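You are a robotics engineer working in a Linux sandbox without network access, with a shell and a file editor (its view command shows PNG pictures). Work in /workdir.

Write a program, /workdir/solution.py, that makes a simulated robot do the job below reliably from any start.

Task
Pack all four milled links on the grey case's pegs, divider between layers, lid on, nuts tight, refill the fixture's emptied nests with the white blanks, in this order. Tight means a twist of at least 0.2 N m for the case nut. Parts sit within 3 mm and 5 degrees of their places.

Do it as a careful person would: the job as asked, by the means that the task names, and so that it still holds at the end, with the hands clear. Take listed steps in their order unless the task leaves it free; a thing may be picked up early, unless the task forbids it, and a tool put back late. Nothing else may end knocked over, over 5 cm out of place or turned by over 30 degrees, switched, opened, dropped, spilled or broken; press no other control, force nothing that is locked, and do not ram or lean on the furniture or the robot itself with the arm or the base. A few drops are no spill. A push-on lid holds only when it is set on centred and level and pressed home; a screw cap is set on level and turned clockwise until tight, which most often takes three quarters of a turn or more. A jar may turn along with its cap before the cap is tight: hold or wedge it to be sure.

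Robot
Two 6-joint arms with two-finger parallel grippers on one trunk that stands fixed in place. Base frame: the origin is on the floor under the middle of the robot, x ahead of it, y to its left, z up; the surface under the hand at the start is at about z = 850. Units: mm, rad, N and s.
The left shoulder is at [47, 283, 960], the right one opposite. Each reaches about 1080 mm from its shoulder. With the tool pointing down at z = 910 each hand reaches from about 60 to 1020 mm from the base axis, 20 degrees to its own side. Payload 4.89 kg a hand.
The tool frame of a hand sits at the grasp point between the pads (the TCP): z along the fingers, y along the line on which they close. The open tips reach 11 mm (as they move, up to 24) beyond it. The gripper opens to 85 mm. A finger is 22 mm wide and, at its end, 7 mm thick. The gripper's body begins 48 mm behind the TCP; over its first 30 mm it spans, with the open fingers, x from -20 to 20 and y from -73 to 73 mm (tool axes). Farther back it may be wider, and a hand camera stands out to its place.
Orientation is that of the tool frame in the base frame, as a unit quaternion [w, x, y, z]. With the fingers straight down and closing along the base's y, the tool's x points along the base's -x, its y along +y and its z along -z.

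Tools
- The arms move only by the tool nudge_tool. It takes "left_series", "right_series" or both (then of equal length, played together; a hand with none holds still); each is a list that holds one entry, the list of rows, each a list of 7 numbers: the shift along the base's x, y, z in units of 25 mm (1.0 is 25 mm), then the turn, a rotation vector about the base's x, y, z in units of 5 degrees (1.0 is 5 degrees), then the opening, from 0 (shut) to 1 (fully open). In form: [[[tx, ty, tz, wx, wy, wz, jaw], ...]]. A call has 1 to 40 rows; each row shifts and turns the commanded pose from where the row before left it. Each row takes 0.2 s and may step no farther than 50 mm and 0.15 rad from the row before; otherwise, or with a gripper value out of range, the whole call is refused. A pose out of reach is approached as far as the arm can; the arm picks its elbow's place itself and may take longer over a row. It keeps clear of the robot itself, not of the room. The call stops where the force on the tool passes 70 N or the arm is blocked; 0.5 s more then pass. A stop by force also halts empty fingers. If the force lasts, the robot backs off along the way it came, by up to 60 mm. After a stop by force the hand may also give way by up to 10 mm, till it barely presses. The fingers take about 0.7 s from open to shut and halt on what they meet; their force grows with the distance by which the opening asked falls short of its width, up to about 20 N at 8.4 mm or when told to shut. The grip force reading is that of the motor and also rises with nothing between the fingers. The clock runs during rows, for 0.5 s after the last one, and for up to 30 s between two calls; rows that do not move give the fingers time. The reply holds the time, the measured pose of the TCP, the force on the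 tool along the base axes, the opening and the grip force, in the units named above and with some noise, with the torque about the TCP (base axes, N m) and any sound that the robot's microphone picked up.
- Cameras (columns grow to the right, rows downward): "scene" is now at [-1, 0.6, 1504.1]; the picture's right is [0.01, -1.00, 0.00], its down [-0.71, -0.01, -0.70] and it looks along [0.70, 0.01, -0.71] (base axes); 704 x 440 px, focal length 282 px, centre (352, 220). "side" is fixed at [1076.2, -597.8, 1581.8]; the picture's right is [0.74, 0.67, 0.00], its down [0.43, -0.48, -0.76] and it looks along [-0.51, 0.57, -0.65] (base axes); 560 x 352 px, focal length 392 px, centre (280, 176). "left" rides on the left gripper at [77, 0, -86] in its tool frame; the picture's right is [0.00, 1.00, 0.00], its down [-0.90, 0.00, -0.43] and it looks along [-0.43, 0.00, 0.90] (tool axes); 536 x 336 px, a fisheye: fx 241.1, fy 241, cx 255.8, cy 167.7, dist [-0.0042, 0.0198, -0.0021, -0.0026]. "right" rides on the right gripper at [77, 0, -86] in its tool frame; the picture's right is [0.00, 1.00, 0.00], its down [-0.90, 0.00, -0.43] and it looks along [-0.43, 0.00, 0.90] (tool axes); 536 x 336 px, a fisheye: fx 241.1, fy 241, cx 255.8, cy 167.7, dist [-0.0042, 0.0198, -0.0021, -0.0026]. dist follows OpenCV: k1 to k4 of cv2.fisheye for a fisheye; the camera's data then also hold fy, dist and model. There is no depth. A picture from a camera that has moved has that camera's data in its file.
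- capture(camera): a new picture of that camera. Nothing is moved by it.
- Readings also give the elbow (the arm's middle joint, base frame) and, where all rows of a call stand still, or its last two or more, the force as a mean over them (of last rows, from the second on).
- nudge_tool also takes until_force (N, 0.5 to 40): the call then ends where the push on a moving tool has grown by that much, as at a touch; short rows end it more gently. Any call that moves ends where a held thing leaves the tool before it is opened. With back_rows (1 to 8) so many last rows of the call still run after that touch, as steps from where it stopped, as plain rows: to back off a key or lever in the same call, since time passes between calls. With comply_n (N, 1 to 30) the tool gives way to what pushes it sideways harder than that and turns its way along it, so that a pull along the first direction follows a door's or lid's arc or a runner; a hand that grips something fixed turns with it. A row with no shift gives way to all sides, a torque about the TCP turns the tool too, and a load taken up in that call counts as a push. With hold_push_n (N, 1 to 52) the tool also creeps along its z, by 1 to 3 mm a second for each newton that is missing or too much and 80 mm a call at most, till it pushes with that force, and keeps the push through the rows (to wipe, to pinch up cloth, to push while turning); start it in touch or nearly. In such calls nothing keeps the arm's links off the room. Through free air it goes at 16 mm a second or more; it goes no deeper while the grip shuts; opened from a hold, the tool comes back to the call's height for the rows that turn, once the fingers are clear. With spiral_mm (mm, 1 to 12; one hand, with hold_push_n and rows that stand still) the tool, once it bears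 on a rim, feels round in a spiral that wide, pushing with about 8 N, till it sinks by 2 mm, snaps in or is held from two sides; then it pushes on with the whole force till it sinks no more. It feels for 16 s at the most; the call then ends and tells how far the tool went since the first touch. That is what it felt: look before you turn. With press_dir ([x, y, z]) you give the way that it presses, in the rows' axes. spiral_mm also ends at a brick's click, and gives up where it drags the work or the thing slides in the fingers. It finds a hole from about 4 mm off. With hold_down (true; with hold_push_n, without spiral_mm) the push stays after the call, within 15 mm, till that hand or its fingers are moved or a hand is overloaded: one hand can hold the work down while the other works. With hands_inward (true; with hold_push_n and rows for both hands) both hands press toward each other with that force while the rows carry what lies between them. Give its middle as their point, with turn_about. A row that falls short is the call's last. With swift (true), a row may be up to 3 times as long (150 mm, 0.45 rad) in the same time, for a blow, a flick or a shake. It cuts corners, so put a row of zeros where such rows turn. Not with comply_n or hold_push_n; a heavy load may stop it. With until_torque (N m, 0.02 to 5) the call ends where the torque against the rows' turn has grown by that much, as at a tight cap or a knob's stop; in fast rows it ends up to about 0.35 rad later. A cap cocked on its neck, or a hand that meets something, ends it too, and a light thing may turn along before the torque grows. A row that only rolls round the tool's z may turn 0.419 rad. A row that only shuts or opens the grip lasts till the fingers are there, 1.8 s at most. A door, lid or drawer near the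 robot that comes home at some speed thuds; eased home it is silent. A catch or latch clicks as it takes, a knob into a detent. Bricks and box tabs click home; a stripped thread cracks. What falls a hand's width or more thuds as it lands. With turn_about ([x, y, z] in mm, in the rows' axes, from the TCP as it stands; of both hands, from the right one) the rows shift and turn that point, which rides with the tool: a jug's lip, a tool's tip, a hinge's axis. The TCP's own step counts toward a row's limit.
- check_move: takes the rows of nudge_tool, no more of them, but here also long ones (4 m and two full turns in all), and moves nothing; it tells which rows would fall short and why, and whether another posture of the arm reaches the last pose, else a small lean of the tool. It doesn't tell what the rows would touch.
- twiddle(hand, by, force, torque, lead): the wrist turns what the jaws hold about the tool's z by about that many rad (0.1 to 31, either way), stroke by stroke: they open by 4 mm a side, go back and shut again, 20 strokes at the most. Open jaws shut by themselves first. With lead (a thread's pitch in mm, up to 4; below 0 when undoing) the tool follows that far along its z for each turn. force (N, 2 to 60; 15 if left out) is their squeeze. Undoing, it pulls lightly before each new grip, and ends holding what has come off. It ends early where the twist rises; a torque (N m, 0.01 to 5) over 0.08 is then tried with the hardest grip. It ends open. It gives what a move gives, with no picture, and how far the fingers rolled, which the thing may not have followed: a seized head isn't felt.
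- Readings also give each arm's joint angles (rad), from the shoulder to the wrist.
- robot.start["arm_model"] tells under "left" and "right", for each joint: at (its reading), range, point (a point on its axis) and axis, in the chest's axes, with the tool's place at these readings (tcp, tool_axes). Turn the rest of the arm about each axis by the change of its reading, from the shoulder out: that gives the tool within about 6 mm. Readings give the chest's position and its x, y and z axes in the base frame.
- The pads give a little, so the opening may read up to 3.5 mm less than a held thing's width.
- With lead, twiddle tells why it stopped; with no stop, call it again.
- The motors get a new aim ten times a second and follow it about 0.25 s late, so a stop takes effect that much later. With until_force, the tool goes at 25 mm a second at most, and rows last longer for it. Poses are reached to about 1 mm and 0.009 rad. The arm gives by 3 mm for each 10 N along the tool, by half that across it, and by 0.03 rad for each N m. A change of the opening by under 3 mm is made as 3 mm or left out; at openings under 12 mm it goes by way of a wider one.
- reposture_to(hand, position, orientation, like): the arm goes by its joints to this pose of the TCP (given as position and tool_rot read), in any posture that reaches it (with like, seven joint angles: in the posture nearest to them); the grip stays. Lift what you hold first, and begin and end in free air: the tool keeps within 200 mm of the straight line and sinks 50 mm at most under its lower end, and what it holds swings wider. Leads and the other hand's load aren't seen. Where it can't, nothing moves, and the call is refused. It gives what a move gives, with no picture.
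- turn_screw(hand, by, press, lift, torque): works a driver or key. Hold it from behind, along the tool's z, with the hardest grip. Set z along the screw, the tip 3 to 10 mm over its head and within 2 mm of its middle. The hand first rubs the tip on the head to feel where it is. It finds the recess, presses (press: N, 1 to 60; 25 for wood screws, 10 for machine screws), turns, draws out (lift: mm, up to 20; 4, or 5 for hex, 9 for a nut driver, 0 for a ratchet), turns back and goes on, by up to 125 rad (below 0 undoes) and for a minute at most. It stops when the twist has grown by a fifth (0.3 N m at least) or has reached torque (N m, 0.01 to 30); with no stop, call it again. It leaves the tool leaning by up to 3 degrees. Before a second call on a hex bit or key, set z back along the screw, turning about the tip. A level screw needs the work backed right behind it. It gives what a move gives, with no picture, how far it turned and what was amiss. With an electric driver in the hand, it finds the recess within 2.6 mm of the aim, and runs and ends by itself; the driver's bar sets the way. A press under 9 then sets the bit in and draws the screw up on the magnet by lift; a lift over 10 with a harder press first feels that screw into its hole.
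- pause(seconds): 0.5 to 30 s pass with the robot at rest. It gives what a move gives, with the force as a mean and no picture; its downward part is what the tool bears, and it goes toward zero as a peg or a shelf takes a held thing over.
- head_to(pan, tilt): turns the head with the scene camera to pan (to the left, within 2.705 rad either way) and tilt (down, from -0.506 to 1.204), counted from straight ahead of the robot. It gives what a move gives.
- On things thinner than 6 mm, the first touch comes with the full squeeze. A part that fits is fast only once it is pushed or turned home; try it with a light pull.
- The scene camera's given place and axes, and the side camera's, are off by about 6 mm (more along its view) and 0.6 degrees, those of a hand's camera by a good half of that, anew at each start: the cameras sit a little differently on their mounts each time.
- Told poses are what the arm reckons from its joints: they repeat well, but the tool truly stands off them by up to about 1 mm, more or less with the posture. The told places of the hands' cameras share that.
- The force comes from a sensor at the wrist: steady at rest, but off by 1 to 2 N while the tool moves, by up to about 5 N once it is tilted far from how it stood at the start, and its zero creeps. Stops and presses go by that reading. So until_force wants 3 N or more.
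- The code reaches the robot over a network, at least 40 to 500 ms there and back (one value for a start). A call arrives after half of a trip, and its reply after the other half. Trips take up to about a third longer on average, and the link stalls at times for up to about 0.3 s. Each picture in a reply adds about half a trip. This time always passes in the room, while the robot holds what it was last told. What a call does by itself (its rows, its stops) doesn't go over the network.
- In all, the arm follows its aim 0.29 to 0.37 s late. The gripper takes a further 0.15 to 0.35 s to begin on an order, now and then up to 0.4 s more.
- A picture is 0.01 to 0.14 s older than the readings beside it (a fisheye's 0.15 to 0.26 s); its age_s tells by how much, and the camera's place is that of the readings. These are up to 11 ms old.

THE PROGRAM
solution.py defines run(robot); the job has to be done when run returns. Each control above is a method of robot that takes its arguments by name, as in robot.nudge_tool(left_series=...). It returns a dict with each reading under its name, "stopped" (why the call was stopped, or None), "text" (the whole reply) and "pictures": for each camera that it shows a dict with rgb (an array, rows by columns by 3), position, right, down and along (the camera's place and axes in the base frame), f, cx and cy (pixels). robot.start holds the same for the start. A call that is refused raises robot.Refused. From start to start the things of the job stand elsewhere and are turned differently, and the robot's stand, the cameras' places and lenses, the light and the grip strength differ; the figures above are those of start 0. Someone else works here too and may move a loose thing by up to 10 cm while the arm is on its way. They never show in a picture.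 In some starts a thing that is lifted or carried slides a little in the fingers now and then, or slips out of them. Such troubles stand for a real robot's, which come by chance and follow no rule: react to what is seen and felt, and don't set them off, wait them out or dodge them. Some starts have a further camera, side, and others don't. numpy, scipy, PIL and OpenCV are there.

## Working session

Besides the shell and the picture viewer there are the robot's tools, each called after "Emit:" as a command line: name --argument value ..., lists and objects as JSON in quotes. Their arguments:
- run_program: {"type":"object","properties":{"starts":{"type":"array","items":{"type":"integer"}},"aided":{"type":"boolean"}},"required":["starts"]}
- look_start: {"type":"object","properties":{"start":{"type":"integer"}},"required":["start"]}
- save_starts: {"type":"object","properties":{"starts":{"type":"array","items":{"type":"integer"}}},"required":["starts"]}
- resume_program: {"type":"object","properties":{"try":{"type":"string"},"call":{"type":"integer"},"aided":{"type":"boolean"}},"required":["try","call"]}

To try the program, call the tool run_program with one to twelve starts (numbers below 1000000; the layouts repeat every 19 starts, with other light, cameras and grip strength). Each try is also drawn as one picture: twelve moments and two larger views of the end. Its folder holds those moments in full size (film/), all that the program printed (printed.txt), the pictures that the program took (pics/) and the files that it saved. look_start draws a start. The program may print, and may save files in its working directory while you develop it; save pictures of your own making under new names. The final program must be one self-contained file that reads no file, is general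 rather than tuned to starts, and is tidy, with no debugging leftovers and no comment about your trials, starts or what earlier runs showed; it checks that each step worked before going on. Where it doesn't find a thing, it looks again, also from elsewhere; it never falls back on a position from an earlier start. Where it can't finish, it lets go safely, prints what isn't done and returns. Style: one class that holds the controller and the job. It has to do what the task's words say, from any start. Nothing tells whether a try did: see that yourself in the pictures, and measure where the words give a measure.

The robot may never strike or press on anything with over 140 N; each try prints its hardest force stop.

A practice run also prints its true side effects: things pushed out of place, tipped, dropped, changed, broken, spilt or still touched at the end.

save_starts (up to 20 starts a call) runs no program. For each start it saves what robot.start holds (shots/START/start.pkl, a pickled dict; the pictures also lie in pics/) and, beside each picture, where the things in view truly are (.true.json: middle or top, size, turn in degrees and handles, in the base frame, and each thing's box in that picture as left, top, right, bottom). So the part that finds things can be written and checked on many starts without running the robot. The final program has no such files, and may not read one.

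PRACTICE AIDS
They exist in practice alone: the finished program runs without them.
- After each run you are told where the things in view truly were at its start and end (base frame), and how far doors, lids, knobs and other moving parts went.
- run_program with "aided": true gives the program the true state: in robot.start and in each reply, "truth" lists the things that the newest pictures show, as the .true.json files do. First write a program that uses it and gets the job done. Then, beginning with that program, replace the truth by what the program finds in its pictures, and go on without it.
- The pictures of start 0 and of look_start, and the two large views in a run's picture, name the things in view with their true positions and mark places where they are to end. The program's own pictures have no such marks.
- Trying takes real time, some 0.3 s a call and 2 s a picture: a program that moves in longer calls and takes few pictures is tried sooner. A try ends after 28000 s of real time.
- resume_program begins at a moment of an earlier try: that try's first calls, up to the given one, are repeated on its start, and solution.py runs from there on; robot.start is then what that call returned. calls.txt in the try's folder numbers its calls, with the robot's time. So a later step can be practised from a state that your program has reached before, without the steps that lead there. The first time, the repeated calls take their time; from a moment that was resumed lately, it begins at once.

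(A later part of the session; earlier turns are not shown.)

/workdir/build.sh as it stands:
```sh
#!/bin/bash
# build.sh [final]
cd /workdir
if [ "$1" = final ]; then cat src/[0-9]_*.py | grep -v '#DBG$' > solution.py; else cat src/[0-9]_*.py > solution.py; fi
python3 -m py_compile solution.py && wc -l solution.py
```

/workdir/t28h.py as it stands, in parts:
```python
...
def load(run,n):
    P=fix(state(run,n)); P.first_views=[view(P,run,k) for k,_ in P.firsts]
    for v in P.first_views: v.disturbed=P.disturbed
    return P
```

Emit:
run_program --starts '[131,132,133,134,135,136,137,138,139,140,141,142]'

```text
start 131: the program ran to its end; ended at 704 s after 343 calls; force stops 0; side effects: none; picture: runs/035_start131/film.png
truly, at the start (base frame, mm): milled link middle [856.0, 1.0, 935.0], turned 0.0 degrees; milled link middle [856.0, 357.0, 935.0], turned 0.0 degrees; milled link middle [688.0, -450.0, 862.0], turned -2.0 degrees; milled link middle [756.0, -450.0, 862.0], turned 3.0 degrees; case divider middle [564.0, 39.0, 860.0], turned 103.0 degrees; case lid middle [533.0, -311.0, 861.0], turned 100.0 degrees; case nut middle [486.0, -127.0, 858.0], turned 11.0 degrees; case nut middle [518.0, -76.0, 858.0], turned 36.0 degrees; white blank middle [513.0, 153.0, 858.0], turned -97.0 degrees; white blank middle [572.0, 247.0, 858.0], turned 85.0 degrees; aluminium blank middle [688.0, -280.0, 862.0], turned 2.0 degrees; link case middle [705.0, -125.0, 879.0], turned 0.0 degrees; four-nest fixture middle [866.0, 185.0, 922.0], turned 0.0 degrees; aluminium blank middle [756.0, -277.0, 862.0], turned -3.0 degrees
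truly, at the end (base frame, mm): milled link middle [737.0, -126.0, 881.0], turned -1.0 degrees; milled link middle [679.0, -124.0, 881.0], turned 179.0 degrees; milled link middle [736.0, -125.0, 862.0], turned -1.0 degrees; milled link middle [678.0, -124.0, 862.0], turned -1.0 degrees; case divider middle [708.0, -125.0, 880.0], turned -1.0 degrees; case lid middle [708.0, -125.0, 904.0], turned -1.0 degrees; case nut middle [789.0, -127.0, 905.0], turned -89.0 degrees; case nut middle [625.0, -124.0, 905.0], turned 115.0 degrees; white blank middle [856.0, 1.0, 935.0], turned 0.0 degrees; white blank middle [856.0, 357.0, 935.0], turned 0.0 degrees; aluminium blank middle [688.0, -280.0, 862.0], turned 2.0 degrees
truly, parts that move: vise screw turns from 0 (shut) to 1080 (open) degrees: 0 at the start, 0 to 0 on the way, 0 at the end; sliding jaw slides from -1 (shut) to 12 (open) mm: 0.1 at the start, 0.1 to 0.1 on the way, 0.1 at the end; spindle guard turns from 0 (shut) to 100 (open) degrees: 0 at the start, 0 to 0 on the way, 0 at the end; near left ball plunger slides from 0 (shut) to 2 (open) mm: -0 at the start, -0 to -0 on the way, -0 at the end
The job is done.

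start 132: the program ran to its end; ended at 791 s after 335 calls; force stops 0; side effects: none; picture: runs/035_start132/film.png
truly, at the start (base frame, mm): milled link middle [906.0, 1.0, 935.0], turned 0.0 degrees; milled link middle [906.0, 357.0, 935.0], turned 0.0 degrees; milled link middle [738.0, -450.0, 862.0], turned -2.0 degrees; milled link middle [806.0, -450.0, 862.0], turned 3.0 degrees; case divider middle [617.0, 23.0, 860.0], turned 91.0 degrees; case lid middle [578.0, -320.0, 861.0], turned 93.0 degrees; case nut middle [538.0, -95.0, 858.0], turned -24.0 degrees; case nut middle [597.0, -79.0, 858.0], turned 12.0 degrees; white blank middle [594.0, 137.0, 858.0], turned 91.0 degrees; white blank middle [614.0, 260.0, 858.0], turned 71.0 degrees; aluminium blank middle [738.0, -280.0, 862.0], turned 2.0 degrees; link case middle [755.0, -125.0, 879.0], turned 0.0 degrees
truly, at the end (base frame, mm): milled link middle [786.0, -126.0, 881.0], turned -1.0 degrees; milled link middle [729.0, -125.0, 881.0], turned 179.0 degrees; milled link middle [785.0, -126.0, 862.0], turned -1.0 degrees; milled link middle [728.0, -125.0, 862.0], turned -1.0 degrees; case divider middle [757.0, -126.0, 880.0], turned -1.0 degrees; case lid middle [757.0, -126.0, 904.0], turned -1.0 degrees; case nut middle [838.0, -127.0, 905.0], turned -127.0 degrees; case nut middle [675.0, -124.0, 905.0], turned 92.0 degrees; white blank middle [905.0, 357.0, 935.0], turned 0.0 degrees; white blank middle [906.0, 1.0, 935.0], turned 180.0 degrees
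truly, parts that move: vise screw turns from 0 (shut) to 1080 (open) degrees: 0 at the start, 0 to 0 on the way, 0 at the end; sliding jaw slides from -1 (shut) to 12 (open) mm: 0.1 at the start, 0.1 to 0.1 on the way, 0.1 at the end; spindle guard turns from 0 (shut) to 100 (open) degrees: 0 at the start, 0 to 0 on the way, 0 at the end; near left ball plunger slides from 0 (shut) to 2 (open) mm: -0 at the start, -0 to -0 on the way, -0 at the end
The job is done.

start 133: the program ran to its end; ended at 720 s after 384 calls; force stops 0; side effects: none; picture: runs/035_start133/film.png
truly, at the start (base frame, mm): milled link middle [806.0, 101.0, 935.0], turned 0.0 degrees; milled link middle [806.0, 457.0, 935.0], turned 0.0 degrees; milled link middle [638.0, -350.0, 862.0], turned -2.0 degrees; milled link middle [706.0, -350.0, 862.0], turned 3.0 degrees; case divider middle [504.0, 128.0, 860.0], turned 97.0 degrees; case lid middle [446.0, -186.0, 861.0], turned -90.0 degrees; case nut middle [454.0, -60.0, 858.0], turned -12.0 degrees; case nut middle [521.0, 12.0, 858.0], turned -14.0 degrees; white blank middle [523.0, 254.0, 858.0], turned -67.0 degrees; white blank middle [458.0, 345.0, 858.0], turned 66.0 degrees; spindle guard middle [706.0, 648.0, 1343.0], turned to 0.0 degrees (shut 0.0, open 100.0); four-nest fixture middle [816.0, 285.0, 922.0], turned 0.0 degrees; aluminium blank middle [865.0, 457.0, 935.0], turned 0.0 degrees
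truly, at the end (base frame, mm): milled link middle [685.0, -26.0, 881.0], turned -1.0 degrees; milled link middle [628.0, -24.0, 881.0], turned 179.0 degrees; milled link middle [626.0, -25.0, 862.0], turned -1.0 degrees; milled link middle [685.0, -26.0, 862.0], turned -1.0 degrees; case divider middle [656.0, -25.0, 880.0], turned 179.0 degrees; case lid middle [656.0, -25.0, 904.0], turned 179.0 degrees; case nut middle [737.0, -26.0, 905.0], turned -116.0 degrees; case nut middle [574.0, -23.0, 905.0], turned 62.0 degrees; white blank middle [806.0, 457.0, 935.0], turned 0.0 degrees; white blank middle [806.0, 101.0, 936.0], turned 180.0 degrees
truly, parts that move: spindle guard turns from 0 (shut) to 100 (open) degrees: 0 at the start, 0 to 0 on the way, 0 at the end; vise screw turns from 0 (shut) to 1080 (open) degrees: 0 at the start, 0 to 0 on the way, 0 at the end; sliding jaw slides from -1 (shut) to 12 (open) mm: 0.1 at the start, 0.1 to 0.1 on the way, 0.1 at the end; near left ball plunger slides from 0 (shut) to 2 (open) mm: -0 at the start, -0 to -0 on the way, -0 at the end
Setback: the blank slipped out of the fingers.
The job is done.

start 134: the program ran to its end; ended at 811 s after 356 calls; force stops 0; side effects: none; picture: runs/035_start134/film.png
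truly, at the start (base frame, mm): milled link middle [856.0, 51.0, 935.0], turned 0.0 degrees; milled link middle [856.0, 407.0, 935.0], turned 0.0 degrees; milled link middle [688.0, -400.0, 862.0], turned -2.0 degrees; milled link middle [756.0, -400.0, 862.0], turned 3.0 degrees; case divider middle [545.0, 80.0, 860.0], turned 94.0 degrees; case lid middle [560.0, -295.0, 861.0], turned 89.0 degrees; case nut middle [554.0, -113.0, 858.0], turned -37.0 degrees; case nut middle [519.0, -40.0, 858.0], turned 146.0 degrees; white blank middle [555.0, 188.0, 858.0], turned 95.0 degrees; white blank middle [574.0, 301.0, 858.0], turned 63.0 degrees; aluminium blank middle [688.0, -230.0, 862.0], turned 2.0 degrees; link case middle [705.0, -75.0, 879.0], turned 0.0 degrees; aluminium blank middle [756.0, -227.0, 862.0], turned -3.0 degrees; tray for blanks middle [795.0, -230.0, 861.0], turned 0.0 degrees; aluminium blank middle [824.0, -230.0, 862.0], turned 1.0 degrees
truly, at the end (base frame, mm): milled link middle [737.0, -74.0, 881.0], turned 0.0 degrees; milled link middle [679.0, -74.0, 881.0], turned 179.0 degrees; milled link middle [736.0, -74.0, 862.0], turned 0.0 degrees; milled link middle [678.0, -73.0, 862.0], turned -1.0 degrees; case divider middle [708.0, -74.0, 880.0], turned 180.0 degrees; case lid middle [707.0, -74.0, 904.0], turned 0.0 degrees; case nut middle [625.0, -73.0, 905.0], turned 42.0 degrees; case nut middle [789.0, -74.0, 905.0], turned 46.0 degrees; white blank middle [856.0, 51.0, 935.0], turned 180.0 degrees; white blank middle [856.0, 407.0, 935.0], turned 0.0 degrees
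truly, parts that move: vise screw turns from 0 (shut) to 1080 (open) degrees: 0 at the start, 0 to 0 on the way, 0 at the end; sliding jaw slides from -1 (shut) to 12 (open) mm: 0.1 at the start, 0.1 to 0.1 on the way, 0.1 at the end; spindle guard turns from 0 (shut) to 100 (open) degrees: 0 at the start, 0 to 0 on the way, 0 at the end; near left ball plunger slides from 0 (shut) to 2 (open) mm: -0 at the start, -0 to -0 on the way, -0 at the end
The job is done.

start 135: the program ran to its end; ended at 786 s after 337 calls; force stops 0; side effects: none; picture: runs/035_start135/film.png
truly, at the start (base frame, mm): milled link middle [806.0, 101.0, 935.0], turned 0.0 degrees; milled link middle [806.0, 457.0, 935.0], turned 0.0 degrees; milled link middle [638.0, -350.0, 862.0], turned -2.0 degrees; milled link middle [706.0, -350.0, 862.0], turned 3.0 degrees; case divider middle [484.0, 129.0, 860.0], turned 105.0 degrees; case lid middle [506.0, -249.0, 861.0], turned 85.0 degrees; case nut middle [519.0, -84.0, 858.0], turned -20.0 degrees; case nut middle [492.0, 2.0, 858.0], turned 28.0 degrees; white blank middle [493.0, 259.0, 858.0], turned 103.0 degrees; white blank middle [467.0, 324.0, 858.0], turned 96.0 degrees; aluminium blank middle [638.0, -180.0, 862.0], turned 2.0 degrees; aluminium blank middle [706.0, -177.0, 862.0], turned -3.0 degrees; link case middle [655.0, -25.0, 879.0], turned 0.0 degrees; tray for blanks middle [745.0, -180.0, 861.0], turned 0.0 degrees; aluminium blank middle [774.0, -180.0, 862.0], turned 1.0 degrees; tray for milled parts middle [745.0, -350.0, 861.0], turned 0.0 degrees
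truly, at the end (base frame, mm): milled link middle [686.0, -26.0, 881.0], turned 0.0 degrees; milled link middle [628.0, -26.0, 881.0], turned 180.0 degrees; milled link middle [627.0, -26.0, 862.0], turned 0.0 degrees; milled link middle [685.0, -25.0, 862.0], turned 0.0 degrees; case divider middle [657.0, -25.0, 880.0], turned -180.0 degrees; case lid middle [657.0, -25.0, 904.0], turned 0.0 degrees; case nut middle [738.0, -25.0, 905.0], turned -123.0 degrees; case nut middle [574.0, -25.0, 905.0], turned 121.0 degrees; white blank middle [806.0, 101.0, 935.0], turned 180.0 degrees; white blank middle [806.0, 457.0, 935.0], turned 0.0 degrees
truly, parts that move: vise screw turns from 0 (shut) to 1080 (open) degrees: 0 at the start, 0 to 0 on the way, 0 at the end; sliding jaw slides from -1 (shut) to 12 (open) mm: 0.1 at the start, 0.1 to 0.1 on the way, 0.1 at the end; spindle guard turns from 0 (shut) to 100 (open) degrees: 0 at the start, 0 to 0 on the way, 0 at the end; near left ball plunger slides from 0 (shut) to 2 (open) mm: -0 at the start, -0 to -0 on the way, -0 at the end
The job is done.

start 136: the program ran to its end; ended at 753 s after 336 calls; force stops 0; side effects: none; picture: runs/035_start136/film.png
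truly, at the start (base frame, mm): milled link middle [906.0, 1.0, 935.0], turned 0.0 degrees; milled link middle [906.0, 357.0, 935.0], turned 0.0 degrees; milled link middle [738.0, -450.0, 862.0], turned -2.0 degrees; milled link middle [806.0, -450.0, 862.0], turned 3.0 degrees; case divider middle [598.0, 36.0, 860.0], turned 101.0 degrees; case lid middle [593.0, -322.0, 861.0], turned 78.0 degrees; case nut middle [545.0, -111.0, 858.0], turned 10.0 degrees; case nut middle [592.0, -122.0, 858.0], turned -14.0 degrees; white blank middle [566.0, 149.0, 858.0], turned 88.0 degrees; white blank middle [584.0, 236.0, 858.0], turned 86.0 degrees; aluminium blank middle [738.0, -280.0, 862.0], turned 2.0 degrees; link case middle [755.0, -125.0, 879.0], turned 0.0 degrees; aluminium blank middle [806.0, -277.0, 862.0], turned -3.0 degrees
truly, at the end (base frame, mm): milled link middle [784.0, -126.0, 881.0], turned -1.0 degrees; milled link middle [727.0, -125.0, 881.0], turned 179.0 degrees; milled link middle [785.0, -125.0, 862.0], turned -1.0 degrees; milled link middle [727.0, -125.0, 862.0], turned -1.0 degrees; case divider middle [756.0, -125.0, 880.0], turned -1.0 degrees; case lid middle [756.0, -125.0, 904.0], turned -1.0 degrees; case nut middle [674.0, -124.0, 905.0], turned 89.0 degrees; case nut middle [838.0, -126.0, 905.0], turned -116.0 degrees; white blank middle [906.0, 1.0, 935.0], turned 180.0 degrees; white blank middle [906.0, 357.0, 935.0], turned 0.0 degrees
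truly, parts that move: vise screw turns from 0 (shut) to 1080 (open) degrees: 0 at the start, 0 to 0 on the way, 0 at the end; sliding jaw slides from -1 (shut) to 12 (open) mm: 0.1 at the start, 0.1 to 0.1 on the way, 0.1 at the end; spindle guard turns from 0 (shut) to 100 (open) degrees: 0 at the start, 0 to 0 on the way, 0 at the end; near left ball plunger slides from 0 (shut) to 2 (open) mm: -0 at the start, -0 to -0 on the way, -0 at the end
The job is done.

start 137: the program ran to its end; ended at 689 s after 344 calls; force stops 0; side effects: none; picture: runs/035_start137/film.png
truly, at the start (base frame, mm): milled link middle [856.0, 101.0, 935.0], turned 0.0 degrees; milled link middle [856.0, 457.0, 935.0], turned 0.0 degrees; milled link middle [688.0, -350.0, 862.0], turned -2.0 degrees; milled link middle [756.0, -350.0, 862.0], turned 3.0 degrees; case divider middle [564.0, 135.0, 860.0], turned 106.0 degrees; case lid middle [483.0, -186.0, 861.0], turned 100.0 degrees; case nut middle [506.0, 18.0, 858.0], turned -30.0 degrees; case nut middle [572.0, 3.0, 858.0], turned -16.0 degrees; white blank middle [553.0, 268.0, 858.0], turned 86.0 degrees; white blank middle [563.0, 330.0, 858.0], turned 96.0 degrees; four-nest fixture middle [866.0, 285.0, 922.0], turned 0.0 degrees; spindle guard middle [756.0, 648.0, 1343.0], turned to 0.0 degrees (shut 0.0, open 100.0); aluminium blank middle [915.0, 457.0, 935.0], turned 0.0 degrees; aluminium blank middle [688.0, -180.0, 862.0], turned 2.0 degrees
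truly, at the end (base frame, mm): milled link middle [736.0, -27.0, 881.0], turned -1.0 degrees; milled link middle [679.0, -25.0, 881.0], turned 179.0 degrees; milled link middle [677.0, -25.0, 862.0], turned -1.0 degrees; milled link middle [735.0, -26.0, 862.0], turned -1.0 degrees; case divider middle [707.0, -26.0, 880.0], turned 179.0 degrees; case lid middle [706.0, -25.0, 904.0], turned -1.0 degrees; case nut middle [624.0, -24.0, 905.0], turned 48.0 degrees; case nut middle [788.0, -27.0, 905.0], turned -119.0 degrees; white blank middle [857.0, 101.0, 935.0], turned -180.0 degrees; white blank middle [856.0, 457.0, 935.0], turned 0.0 degrees
truly, parts that move: spindle guard turns from 0 (shut) to 100 (open) degrees: 0 at the start, 0 to 0 on the way, 0 at the end; sliding jaw slides from -1 (shut) to 12 (open) mm: 0.1 at the start, 0.1 to 0.1 on the way, 0.1 at the end; near left ball plunger slides from 0 (shut) to 2 (open) mm: -0 at the start, -0 to -0 on the way, -0 at the end
The job is done.

start 138: the program ran to its end; ended at 674 s after 330 calls; force stops 0; side effects: none; picture: runs/035_start138/film.png
truly, at the start (base frame, mm): milled link middle [856.0, 1.0, 935.0], turned 0.0 degrees; milled link middle [856.0, 357.0, 935.0], turned 0.0 degrees; milled link middle [688.0, -450.0, 862.0], turned -2.0 degrees; milled link middle [756.0, -450.0, 862.0], turned 3.0 degrees; case divider middle [572.0, 31.0, 860.0], turned -31.0 degrees; case lid middle [538.0, -311.0, 861.0], turned 95.0 degrees; case nut middle [523.0, -146.0, 858.0], turned 30.0 degrees; case nut middle [519.0, -86.0, 858.0], turned 6.0 degrees; white blank middle [550.0, 155.0, 858.0], turned 90.0 degrees; white blank middle [526.0, 265.0,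 858.0], turned 74.0 degrees; aluminium blank middle [688.0, -280.0, 862.0], turned 2.0 degrees; link case middle [705.0, -125.0, 879.0], turned 0.0 degrees
truly, at the end (base frame, mm): milled link middle [737.0, -125.0, 881.0], turned 0.0 degrees; milled link middle [679.0, -125.0, 881.0], turned 180.0 degrees; milled link middle [735.0, -125.0, 862.0], turned -1.0 degrees; milled link middle [678.0, -125.0, 862.0], turned 0.0 degrees; case divider middle [708.0, -125.0, 880.0], turned 180.0 degrees; case lid middle [707.0, -125.0, 904.0], turned 0.0 degrees; case nut middle [625.0, -124.0, 905.0], turned 108.0 degrees; case nut middle [789.0, -126.0, 905.0], turned -67.0 degrees; white blank middle [856.0, 1.0, 935.0], turned 180.0 degrees; white blank middle [856.0, 357.0, 936.0], turned 0.0 degrees; aluminium blank middle [688.0, -280.0, 862.0], turned 2.0 degrees
truly, parts that move: vise screw turns from 0 (shut) to 1080 (open) degrees: 0 at the start, 0 to 0 on the way, 0 at the end; sliding jaw slides from -1 (shut) to 12 (open) mm: 0.1 at the start, 0.1 to 0.1 on the way, 0.1 at the end; spindle guard turns from 0 (shut) to 100 (open) degrees: 0 at the start, 0 to 0 on the way, 0 at the end; near left ball plunger slides from 0 (shut) to 2 (open) mm: -0 at the start, -0 to -0 on the way, -0 at the end
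The job is done.

start 139: the program ran to its end; ended at 1108 s after 464 calls; force stops 2, the hardest at 100 N; side effects: none; picture: runs/035_start139/film.png
truly, at the start (base frame, mm): milled link middle [906.0, 151.0, 935.0], turned 0.0 degrees; milled link middle [906.0, 507.0, 935.0], turned 0.0 degrees; milled link middle [738.0, -300.0, 862.0], turned -2.0 degrees; milled link middle [806.0, -300.0, 862.0], turned 3.0 degrees; case divider middle [622.0, 182.0, 860.0], turned 90.0 degrees; case lid middle [613.0, -175.0, 861.0], turned 91.0 degrees; case nut middle [586.0, -34.0, 858.0], turned -4.0 degrees; case nut middle [608.0, 27.0, 858.0], turned -46.0 degrees; white blank middle [606.0, 302.0, 858.0], turned 106.0 degrees; white blank middle [598.0, 378.0, 858.0], turned 92.0 degrees
truly, at the end (base frame, mm): milled link middle [787.0, 25.0, 881.0], turned -1.0 degrees; milled link middle [729.0, 25.0, 881.0], turned 180.0 degrees; milled link middle [787.0, 25.0, 862.0], turned 0.0 degrees; milled link middle [728.0, 26.0, 862.0], turned 0.0 degrees; case divider middle [758.0, 25.0, 880.0], turned 180.0 degrees; case lid middle [757.0, 26.0, 904.0], turned 0.0 degrees; case nut middle [839.0, 25.0, 905.0], turned 75.0 degrees; case nut middle [675.0, 26.0, 905.0], turned 32.0 degrees; white blank middle [906.0, 151.0, 935.0], turned 180.0 degrees; white blank middle [906.0, 507.0, 935.0], turned 0.0 degrees
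truly, parts that move: vise screw turns from 0 (shut) to 1080 (open) degrees: 0 at the start, 0 to 0 on the way, 0 at the end; sliding jaw slides from -1 (shut) to 12 (open) mm: 0.1 at the start, 0.1 to 0.1 on the way, 0.1 at the end; spindle guard turns from 0 (shut) to 100 (open) degrees: 0 at the start, 0 to 0 on the way, 0 at the end; near left ball plunger slides from 0 (shut) to 2 (open) mm: -0 at the start, -0 to -0 on the way, -0 at the end; far left ball plunger slides from 0 (shut) to 2 (open) mm: -0 at the start, -0 to -0 on the way, -0 at the end
Setback: the lid slipped out of the fingers.
Setback: the right arm was stopped on its way.
Setback: the left arm did not reach its goal.
Setback: the left arm was stopped on its way.
Setback: the left arm was stopped on its way.
Setback: the right arm did not reach its goal.
The job is done.

start 140: the program ran to its end; ended at 816 s after 352 calls; force stops 0; side effects: none; picture: runs/035_start140/film.png
truly, at the start (base frame, mm): milled link middle [806.0, 1.0, 935.0], turned 0.0 degrees; milled link middle [806.0, 357.0, 935.0], turned 0.0 degrees; milled link middle [638.0, -450.0, 862.0], turned -2.0 degrees; milled link middle [706.0, -450.0, 862.0], turned 3.0 degrees; case divider middle [512.0, 28.0, 860.0], turned 96.0 degrees; case lid middle [412.0, -255.0, 861.0], turned 97.0 degrees; case nut middle [415.0, -85.0, 858.0], turned 4.0 degrees; case nut middle [462.0, -114.0, 858.0], turned 22.0 degrees; white blank middle [469.0, 153.0, 858.0], turned 107.0 degrees; white blank middle [512.0, 255.0, 858.0], turned 116.0 degrees; spindle guard middle [706.0, 548.0, 1343.0], turned to 0.0 degrees (shut 0.0, open 100.0); aluminium blank middle [638.0, -280.0, 862.0], turned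 2.0 degrees
truly, at the end (base frame, mm): milled link middle [686.0, -125.0, 881.0], turned 0.0 degrees; milled link middle [628.0, -125.0, 881.0], turned 180.0 degrees; milled link middle [628.0, -125.0, 862.0], turned -1.0 degrees; milled link middle [686.0, -126.0, 862.0], turned 0.0 degrees; case divider middle [657.0, -125.0, 880.0], turned 0.0 degrees; case lid middle [658.0, -125.0, 904.0], turned 0.0 degrees; case nut middle [739.0, -126.0, 905.0], turned -92.0 degrees; case nut middle [575.0, -125.0, 905.0], turned 99.0 degrees; white blank middle [806.0, 1.0, 935.0], turned 180.0 degrees; white blank middle [806.0, 357.0, 935.0], turned 0.0 degrees; aluminium blank middle [638.0, -280.0, 862.0], turned 2.0 degrees
truly, parts that move: spindle guard turns from 0 (shut) to 100 (open) degrees: 0 at the start, 0 to 0 on the way, 0 at the end; vise screw turns from 0 (shut) to 1080 (open) degrees: 0 at the start, 0 to 0 on the way, 0 at the end; sliding jaw slides from -1 (shut) to 12 (open) mm: 0.1 at the start, 0.1 to 0.1 on the way, 0.1 at the end; near left ball plunger slides from 0 (shut) to 2 (open) mm: -0 at the start, -0 to -0 on the way, -0 at the end
The job is done.

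start 141: the program ran to its end; ended at 1083 s after 518 calls; force stops 0; side effects: none; picture: runs/035_start141/film.png
truly, at the start (base frame, mm): milled link middle [856.0, 1.0, 935.0], turned 0.0 degrees; milled link middle [856.0, 357.0, 935.0], turned 0.0 degrees; milled link middle [688.0, -450.0, 862.0], turned -2.0 degrees; milled link middle [756.0, -450.0, 862.0], turned 3.0 degrees; case divider middle [532.0, 20.0, 860.0], turned 93.0 degrees; case lid middle [534.0, -307.0, 861.0], turned 88.0 degrees; case nut middle [493.0, -145.0, 858.0], turned 17.0 degrees; case nut middle [574.0, -95.0, 858.0], turned -7.0 degrees; white blank middle [573.0, 138.0, 858.0], turned 81.0 degrees; white blank middle [510.0, 217.0, 858.0], turned 65.0 degrees; aluminium blank middle [688.0, -280.0, 862.0], turned 2.0 degrees; link case middle [705.0, -125.0, 879.0], turned 0.0 degrees; aluminium blank middle [756.0, -277.0, 862.0], turned -3.0 degrees; tray for blanks middle [795.0, -280.0, 861.0], turned 0.0 degrees; aluminium blank middle [824.0, -280.0, 862.0], turned 1.0 degrees
truly, at the end (base frame, mm): milled link middle [737.0, -125.0, 881.0], turned 0.0 degrees; milled link middle [679.0, -125.0, 881.0], turned 180.0 degrees; milled link middle [678.0, -125.0, 862.0], turned 0.0 degrees; milled link middle [736.0, -125.0, 862.0], turned 0.0 degrees; case divider middle [708.0, -125.0, 880.0], turned 0.0 degrees; case lid middle [708.0, -125.0, 904.0], turned 0.0 degrees; case nut middle [790.0, -125.0, 905.0], turned -85.0 degrees; case nut middle [626.0, -125.0, 905.0], turned 30.0 degrees; white blank middle [856.0, 1.0, 935.0], turned 180.0 degrees; white blank middle [856.0, 357.0, 935.0], turned 0.0 degrees; aluminium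 blank middle [688.0, -280.0, 862.0], turned 2.0 degrees
truly, parts that move: vise screw turns from 0 (shut) to 1080 (open) degrees: 0 at the start, 0 to 0 on the way, 0 at the end; sliding jaw slides from -1 (shut) to 12 (open) mm: 0.1 at the start, 0.1 to 0.1 on the way, 0.1 at the end; spindle guard turns from 0 (shut) to 100 (open) degrees: 0 at the start, 0 to 0 on the way, 0 at the end; near left ball plunger slides from 0 (shut) to 2 (open) mm: -0 at the start, -0 to -0 on the way, -0 at the end
Setback: the link slipped out of the fingers.
Setback: the link slipped out of the fingers.
Setback: the nut slipped out of the fingers.
Setback: the nut upside down slipped out of the fingers.
Setback: the right arm was stopped on its way.
Setback: the nut upside down slipped out of the fingers.
Setback: the blank slipped out of the fingers.
Setback: the blank slipped out of the fingers.
The job is done.

start 142: the program ran to its end; ended at 667 s after 348 calls; force stops 0; side effects: none; picture: runs/035_start142/film.png
truly, at the start (base frame, mm): milled link middle [856.0, 51.0, 935.0], turned 0.0 degrees; milled link middle [856.0, 407.0, 935.0], turned 0.0 degrees; milled link middle [688.0, -400.0, 862.0], turned -2.0 degrees; milled link middle [756.0, -400.0, 862.0], turned 3.0 degrees; case divider middle [543.0, 70.0, 860.0], turned 84.0 degrees; case lid middle [497.0, -237.0, 861.0], turned 68.0 degrees; case nut middle [477.0, -46.0, 858.0], turned -17.0 degrees; case nut middle [530.0, -94.0, 858.0], turned 17.0 degrees; white blank middle [557.0, 202.0, 858.0], turned 93.0 degrees; white blank middle [520.0, 282.0, 858.0], turned 54.0 degrees; aluminium blank middle [688.0, -230.0, 862.0], turned 2.0 degrees; link case middle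 [705.0, -75.0, 879.0], turned 0.0 degrees; aluminium blank middle [756.0, -227.0, 862.0], turned -3.0 degrees; tray for blanks middle [795.0, -230.0, 861.0], turned 0.0 degrees; aluminium blank middle [824.0, -230.0, 862.0], turned 1.0 degrees
truly, at the end (base frame, mm): milled link middle [734.0, -75.0, 881.0], turned 0.0 degrees; milled link middle [676.0, -75.0, 881.0], turned 180.0 degrees; milled link middle [677.0, -75.0, 862.0], turned 0.0 degrees; milled link middle [735.0, -75.0, 862.0], turned 0.0 degrees; case divider middle [705.0, -75.0, 880.0], turned 0.0 degrees; case lid middle [706.0, -75.0, 904.0], turned 1.0 degrees; case nut middle [788.0, -75.0, 905.0], turned -118.0 degrees; case nut middle [624.0, -75.0, 905.0], turned 94.0 degrees; white blank middle [855.0, 407.0, 935.0], turned 0.0 degrees; white blank middle [856.0, 51.0, 935.0], turned -180.0 degrees
truly, parts that move: sliding jaw slides from -1 (shut) to 12 (open) mm: 0.1 at the start, 0.1 to 0.1 on the way, 0.1 at the end; spindle guard turns from 0 (shut) to 100 (open) degrees: 0 at the start, 0 to 0 on the way, 0 at the end; near left ball plunger slides from 0 (shut) to 2 (open) mm: -0 at the start, -0 to -0 on the way, -0 at the end
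The job is done.
```

```bash
cd /workdir && ls runs/035_start139 && head -5 runs/035_start139/calls.txt | cut -c1-300; grep -n -i "stop\|block\|short" runs/035_start139/calls.txt | grep -v -i "as was asked" | cut -c1-330 | head -30; echo; grep -n -i "stop\|block\|short" runs/035_start141/calls.txt | grep -v -i "as was asked" | cut -c1-330 | head
```

```text
calls.txt
film
film.png
pics
printed.txt
solution.py
1 2.7 s nudge_tool
2 5.2 s nudge_tool
3 5.7 s capture
4 9.0 s nudge_tool
5 12.1 s nudge_tool
```

View /workdir/runs/035_start139/film.png

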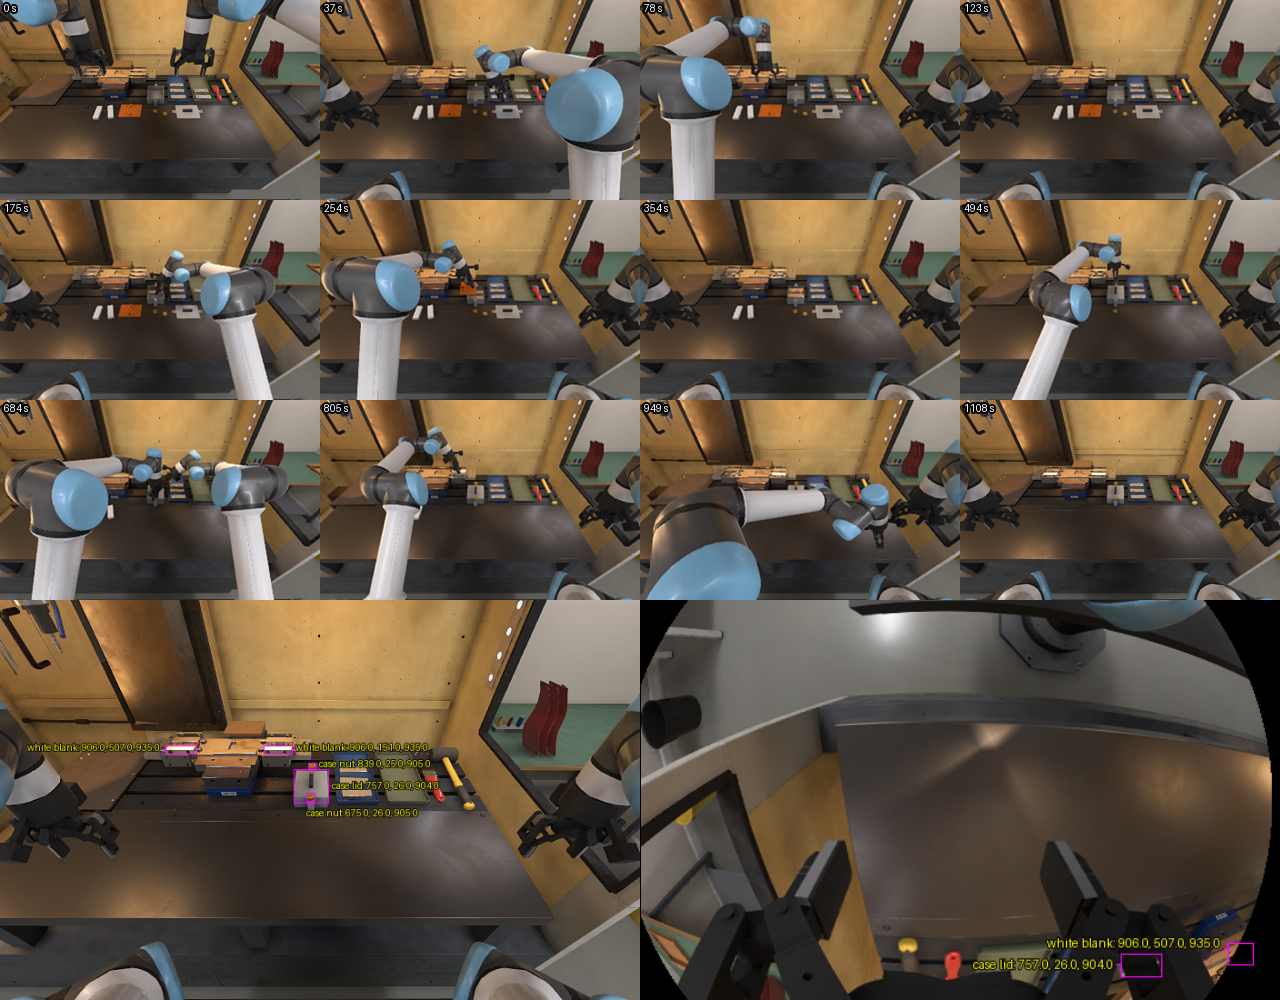

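```bash
cd /workdir && ls runs/035_start139/pics | grep png | tr '\n' ' ' | tail -c 900; echo; python3 - <<'E'
import json,glob
calls=[l.split() for l in open('runs/035_start139/calls.txt')]
caps=[(int(c[0]),float(c[1])) for c in calls if c[3]=='capture']
fs=sorted(glob.glob('runs/035_start139/pics/*.json'))
fs=[f for f in fs if not f.split('/')[-1].startswith('000')]
print(len(caps),len(fs))
for c,f in list(zip(caps,fs))[-42:]:
    j=json.load(open(f)); print(c,f.split('/')[-1],j['position'],[round(x,2) for x in j['along']])
E
cat crop.py
```

```text
png 177_left.png 180_left.png 188_left.png 198_left.png 202_right.png 204_right.png 214_right.png 216_right.png 232_left.png 234_left.png 242_left.png 252_left.png 254_left.png 257_left.png 264_left.png 276_left.png 279_left.png 318_left.png 321_left.png 323_left.png 330_left.png 341_left.png 343_left.png 379_left.png 381_left.png 383_left.png 390_left.png 402_left.png 404_left.png 406_left.png 409_right.png 413_left.png 415_left.png 417_left.png 419_left.png 421_left.png 423_left.png 426_right.png 429_left.png 431_left.png 434_left.png 436_left.png 438_left.png 440_left.png 442_left.png 445_right.png 447_right.png 456_left.png 460_right.png 463_left.png 465_left.png 467_left.png 469_left.png 473_right.png 476_left.png 478_left.png 480_left.png 482_left.png 484_left.png 486_left.png 488_left.png 491_right.png 494_right.png 497_left.png 499_left.png 501_left.png 508_left.png 519_left.png 
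101 101
(340, 799.7) 390_left.json [816.7, 118.2, 1103.6] [0.0, -0.0, -1.0]
(351, 818.6) 402_left.json [906.3, 119.6, 1104.9] [-0.0, -0.0, -1.0]
(353, 826.7) 404_left.json [879.9, 537.3, 1090.8] [0.0, -0.0, -1.0]
(355, 833.9) 406_left.json [643.7, -173.3, 1060.9] [0.0, 0.0, -1.0]
(358, 842.9) 409_right.json [428.3, -199.7, 1176.8] [0.27, -0.01, -0.96]
(361, 852.1) 413_left.json [333.7, -340.0, 1061.5] [0.0, -0.0, -1.0]
(363, 854.9) 415_left.json [333.6, -360.2, 1059.6] [0.0, -0.0, -1.0]
(365, 860.1) 417_left.json [428.3, 200.0, 1177.9] [0.27, -0.0, -0.96]
(367, 865.2) 419_left.json [300.8, 248.2, 1060.4] [0.0, -0.01, -1.0]
(369, 868.0) 421_left.json [302.1, 269.6, 1064.4] [0.0, -0.0, -1.0]
(371, 871.8) 423_left.json [333.6, 13.6, 1058.2] [0.0, -0.0, -1.0]
(374, 880.4) 426_right.json [629.1, -380.0, 1178.0] [0.27, -0.0, -0.96]
(377, 889.3) 429_left.json [760.0, -0.5, 1190.4] [0.0, -0.01, -1.0]
(379, 894.4) 431_left.json [430.0, -0.9, 1178.4] [0.27, -0.0, -0.96]
(381, 899.5) 434_left.json [332.6, -105.8, 1061.3] [0.0, 0.0, -1.0]
(383, 905.3) 436_left.json [458.1, -42.4, 1059.7] [-0.0, 0.0, -1.0]
(385, 909.7) 438_left.json [830.3, -23.9, 1185.9] [0.0, -0.17, -0.99]
(387, 913.4) 440_left.json [829.9, 139.4, 1190.1] [0.0, -0.0, -1.0]
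(389, 916.6) 442_left.json [877.9, 130.7, 1090.7] [0.0, -0.0, -1.0]
(392, 925.9) 445_right.json [609.3, -179.3, 1178.2] [0.27, -0.0, -0.96]
(394, 930.4) 447_right.json [359.0, -449.3, 1177.9] [0.27, -0.0, -0.96]
(402, 959.9) 456_left.json [300.2, 247.8, 1060.7] [0.0, -0.0, -1.0]
(406, 972.4) 460_right.json [428.5, -200.6, 1177.9] [0.27, 0.0, -0.96]
(409, 981.8) 463_left.json [333.8, -361.8, 1061.6] [0.0, -0.0, -1.0]
(411, 987.0) 465_left.json [429.8, 198.8, 1179.2] [0.27, -0.0, -0.96]
(413, 992.0) 467_left.json [301.0, 268.6, 1060.4] [0.0, -0.0, -1.0]
(415, 995.9) 469_left.json [334.4, 16.0, 1061.1] [0.0, -0.0, -1.0]
(418, 1004.4) 473_right.json [628.3, -380.7, 1177.1] [0.27, 0.0, -0.96]
(421, 1013.3) 476_left.json [761.4, -1.7, 1190.6] [-0.0, 0.0, -1.0]
(423, 1018.4) 478_left.json [429.8, -1.3, 1177.9] [0.27, -0.0, -0.96]
(425, 1023.5) 480_left.json [300.8, -62.1, 1058.9] [0.0, 0.0, -1.0]
(427, 1026.5) 482_left.json [334.3, -99.1, 1062.7] [0.0, -0.01, -1.0]
(429, 1029.7) 484_left.json [302.1, -157.6, 1062.4] [0.0, -0.01, -1.0]
(431, 1036.9) 486_left.json [830.9, -24.5, 1186.6] [0.01, -0.17, -0.99]
(433, 1040.5) 488_left.json [831.6, 139.5, 1190.9] [-0.0, -0.0, -1.0]
(436, 1049.5) 491_right.json [607.8, -180.6, 1177.7] [0.27, -0.01, -0.96]
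(438, 1053.9) 494_right.json [357.8, -450.7, 1178.7] [0.27, -0.01, -0.96]
(441, 1059.5) 497_left.json [359.7, 419.0, 1177.4] [0.27, -0.0, -0.96]
(443, 1063.3) 499_left.json [581.5, 377.3, 1064.0] [0.0, -0.0, -1.0]
(445, 1067.5) 501_left.json [584.5, 376.3, 1018.1] [0.0, -0.0, -1.0]
(452, 1083.8) 508_left.json [816.3, 518.7, 1102.5] [0.0, 0.0, -1.0]
(463, 1102.4) 519_left.json [905.7, 519.8, 1106.6] [0.0, -0.0, -1.0]
# crop.py out scale cols run:pic:x0:y0:x1:y1 ...
import sys,glob,cv2,numpy as np
def picfile(run,n):
    fs=sorted(f for f in glob.glob(f'/workdir/runs/{run}/pics/*.png') if not f.split('/')[-1].startswith('000')); fs.sort(key=lambda f:int(f.split('/')[-1].split('_')[0]))
    return fs[n-1]
if __name__=='__main__':
    sc=float(sys.argv[1]); cols=int(sys.argv[2]); ims=[]
    for a in sys.argv[3:]:
        run,n,*b=a.split(':'); im=cv2.imread(picfile(run,int(n)))
        if b: x0,y0,x1,y1=map(int,b); im=im[y0:y1,x0:x1]
        im=cv2.resize(im,None,fx=sc,fy=sc,interpolation=cv2.INTER_CUBIC); cv2.putText(im,run[-7:]+' '+n,(4,14),0,.45,(0,255,255),1); ims.append(im)
    h=max(i.shape[0] for i in ims); w=max(i.shape[1] for i in ims)
    ims=[cv2.copyMakeBorder(i,0,h-i.shape[0],0,w-i.shape[1],0) for i in ims]
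    while len(ims)%cols: ims.append(ims[0]*0)
    cv2.imwrite('/workdir/v/a.png',np.vstack([np.hstack(ims[i:i+cols]) for i in range(0,len(ims),cols)]))
```

```bash
cd /workdir && python3 - <<'E'
import cv2,numpy as np
r='runs/035_start139/pics/'
n=['409_right','417_left','413_left','419_left','447_right','497_left']
ims=[cv2.imread(r+x+'.png') for x in n]
for i,x in zip(ims,n): cv2.putText(i,x,(4,14),0,.5,(0,255,255),1)
cv2.imwrite('v/a.png',np.vstack([np.hstack(ims[i:i+2]) for i in (0,2,4)]))
E
sed -n 394,406p runs/035_start139/calls.txt; cat t28h.py
```

```text
394 930.4 s capture
395 933.1 s nudge_tool
396 938.3 s nudge_tool
397 942.5 s nudge_tool
398 944.4 s nudge_tool
399 948.7 s nudge_tool
400 950.8 s nudge_tool
401 959.4 s nudge_tool
402 959.9 s capture
403 964.4 s nudge_tool
404 967.5 s nudge_tool
405 971.8 s nudge_tool
406 972.4 s capture
from rv import *
import time
S.trace=lambda *a: print(re.sub(r' dbt [0-9.]+','',' '.join(map(str,a)))[:400]) if 'inspect' in a[0] else None
def load(run,n):
    P=fix(state(run,n)); P.first_views=[view(P,run,k) for k,_ in P.firsts]
    for v in P.first_views: v.disturbed=P.disturbed
    return P
```

View /workdir/v/a.png

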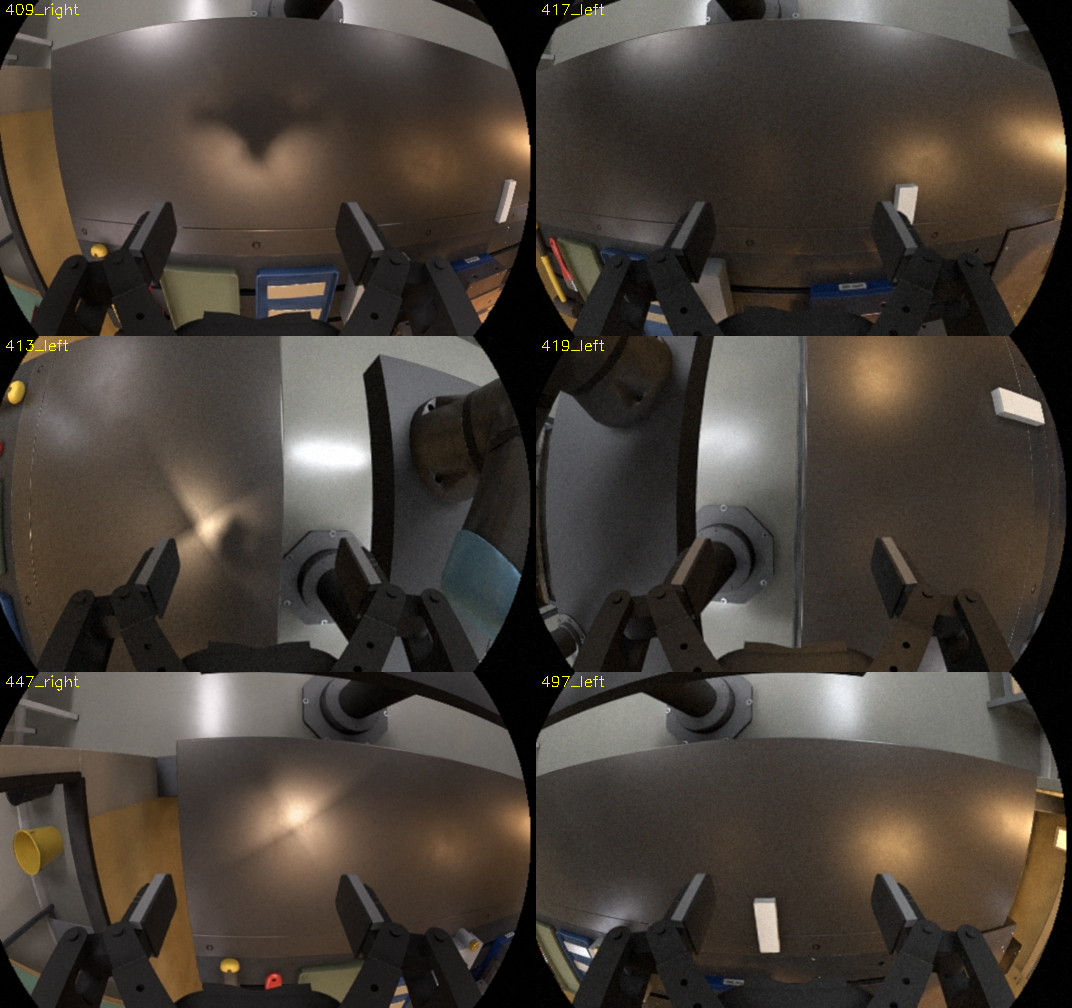

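```bash
cd /workdir && ./build.sh && cat rv.py
```

```text
1535 solution.py
# views of a run as the program saw them
from dev import *
import crop,re
def logged(run):
    return {int(m[1]):(m[2],[float(m[i]) for i in range(3,8)],float(m[8])) for m in re.finditer(r'picture (\d+) (\w+) \((\S+) (\S+) (\S+) y(\S+) t(\S+)\) (\S+)',open(f'/workdir/runs/{run}/log.txt').read())}
def state(run,n=None):
    fs=sorted(glob.glob(f'/workdir/runs/{run}/state*.pkl'),key=lambda f:int(re.findall(r'state(\d+)',f)[0]))
    P=packer(); st=pickle.load(open(fs[-1] if n is None else f'/workdir/runs/{run}/state{n}.pkl','rb')); st.pop('call'); vars(P).update(st); return P
def view(P,run,n):
    hand,p,w=logged(run)[n]; f=crop.picfile(run,n)
    pic=json.load(open(f[:-4]+'.json')); pic['rgb']=cv2.imread(f)[:,:,::-1].copy(); pic['dist']=np.array(pic['dist'])
    told=np.eye(4); told[:3,:3]=np.array([pic['right'],pic['down'],pic['along']]).T; told[:3,3]=pic['position']
    tool=told@np.linalg.inv(S.CAMERA_MOUNT)
    up=tool[:3,:3]@[1,0,0]; lean=np.degrees(np.arcsin(up[2]))
    tool=S.tool_pose(*p[:3],p[3],np.sign(lean)*p[4] if p[4]>1 else 0) if abs(abs(lean)-p[4])<2 else S.shifted(tool,*(np.array(p[:3])-tool[:3,3]))
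    return P.view_of(hand,pic,tool,w)
from types import SimpleNamespace as NS
def fix(P):
    P.placed=[NS(kind=k,seat=(lambda s=s:s)) for k,s in P.placed]; return P
def firsts(P,run):
    txt=open(f'/workdir/runs/{run}/log.txt').read().split('STATE')[0].splitlines(); ns=[1,2]; last=None; cal=0; after=[]
    for l in txt:
        m=re.match(r'\s+picture (\d+)',l)
        if l.startswith('calibrate'): after=[]
        if m: last=int(m[1]); after.append(last)
    ns+=after[:2]+[last]
    P.first_views=[view(P,run,n) for n in ns]
    for v in P.first_views: v.disturbed=[]
    return ns
```

Emit:
run_program --starts '[139,141]'

```text
start 139: the program ran to its end; ended at 815 s after 353 calls; force stops 0; side effects: none; picture: runs/036_start139/film.png
truly, at the start (base frame, mm): milled link middle [906.0, 151.0, 935.0], turned 0.0 degrees; milled link middle [906.0, 507.0, 935.0], turned 0.0 degrees; milled link middle [738.0, -300.0, 862.0], turned -2.0 degrees; milled link middle [806.0, -300.0, 862.0], turned 3.0 degrees; case divider middle [622.0, 182.0, 860.0], turned 90.0 degrees; case lid middle [613.0, -175.0, 861.0], turned 91.0 degrees; case nut middle [586.0, -34.0, 858.0], turned -4.0 degrees; case nut middle [608.0, 27.0, 858.0], turned -46.0 degrees; white blank middle [606.0, 302.0, 858.0], turned 106.0 degrees; white blank middle [598.0, 378.0, 858.0], turned 92.0 degrees
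truly, at the end (base frame, mm): milled link middle [786.0, 24.0, 881.0], turned 0.0 degrees; milled link middle [728.0, 24.0, 881.0], turned -179.0 degrees; milled link middle [786.0, 25.0, 862.0], turned 0.0 degrees; milled link middle [727.0, 24.0, 862.0], turned 0.0 degrees; case divider middle [757.0, 24.0, 880.0], turned -180.0 degrees; case lid middle [757.0, 24.0, 904.0], turned 1.0 degrees; case nut middle [839.0, 25.0, 905.0], turned 75.0 degrees; case nut middle [675.0, 24.0, 905.0], turned 31.0 degrees; white blank middle [906.0, 151.0, 935.0], turned 180.0 degrees; white blank middle [906.0, 507.0, 935.0], turned 0.0 degrees
truly, parts that move: vise screw turns from 0 (shut) to 1080 (open) degrees: 0 at the start, 0 to 0 on the way, 0 at the end; sliding jaw slides from -1 (shut) to 12 (open) mm: 0.1 at the start, 0.1 to 0.1 on the way, 0.1 at the end; spindle guard turns from 0 (shut) to 100 (open) degrees: 0 at the start, 0 to 0 on the way, 0 at the end; near left ball plunger slides from 0 (shut) to 2 (open) mm: -0 at the start, -0 to 0.3 on the way, 0.1 at the end; far left ball plunger slides from 0 (shut) to 2 (open) mm: -0 at the start, -0 to -0 on the way, -0 at the end
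The job is done.

start 141: the program ran to its end; ended at 790 s after 368 calls; force stops 0; side effects: none; picture: runs/036_start141/film.png
truly, at the start (base frame, mm): milled link middle [856.0, 1.0, 935.0], turned 0.0 degrees; milled link middle [856.0, 357.0, 935.0], turned 0.0 degrees; milled link middle [688.0, -450.0, 862.0], turned -2.0 degrees; milled link middle [756.0, -450.0, 862.0], turned 3.0 degrees; case divider middle [532.0, 20.0, 860.0], turned 93.0 degrees; case lid middle [534.0, -307.0, 861.0], turned 88.0 degrees; case nut middle [493.0, -145.0, 858.0], turned 17.0 degrees; case nut middle [574.0, -95.0, 858.0], turned -7.0 degrees; white blank middle [573.0, 138.0, 858.0], turned 81.0 degrees; white blank middle [510.0, 217.0, 858.0], turned 65.0 degrees; aluminium blank middle [688.0, -280.0, 862.0], turned 2.0 degrees; link case middle [705.0, -125.0, 879.0], turned 0.0 degrees; aluminium blank middle [756.0, -277.0, 862.0], turned -3.0 degrees; tray for blanks middle [795.0, -280.0, 861.0], turned 0.0 degrees; aluminium blank middle [824.0, -280.0, 862.0], turned 1.0 degrees
truly, at the end (base frame, mm): milled link middle [737.0, -125.0, 881.0], turned 0.0 degrees; milled link middle [680.0, -125.0, 881.0], turned 180.0 degrees; milled link middle [737.0, -124.0, 862.0], turned 0.0 degrees; milled link middle [679.0, -124.0, 862.0], turned 0.0 degrees; case divider middle [708.0, -124.0, 880.0], turned 0.0 degrees; case lid middle [709.0, -125.0, 904.0], turned -1.0 degrees; case nut middle [790.0, -125.0, 905.0], turned -86.0 degrees; case nut middle [626.0, -124.0, 905.0], turned 71.0 degrees; white blank middle [856.0, 1.0, 936.0], turned 180.0 degrees; white blank middle [856.0, 357.0, 935.0], turned 0.0 degrees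; aluminium blank middle [688.0, -280.0, 862.0], turned 2.0 degrees
truly, parts that move: vise screw turns from 0 (shut) to 1080 (open) degrees: 0 at the start, 0 to 0 on the way, 0 at the end; sliding jaw slides from -1 (shut) to 12 (open) mm: 0.1 at the start, 0.1 to 0.1 on the way, 0.1 at the end; spindle guard turns from 0 (shut) to 100 (open) degrees: 0 at the start, 0 to 0 on the way, 0 at the end; near left ball plunger slides from 0 (shut) to 2 (open) mm: -0 at the start, -0 to -0 on the way, -0 at the end
Setback: the link slipped out of the fingers.
The job is done.
```

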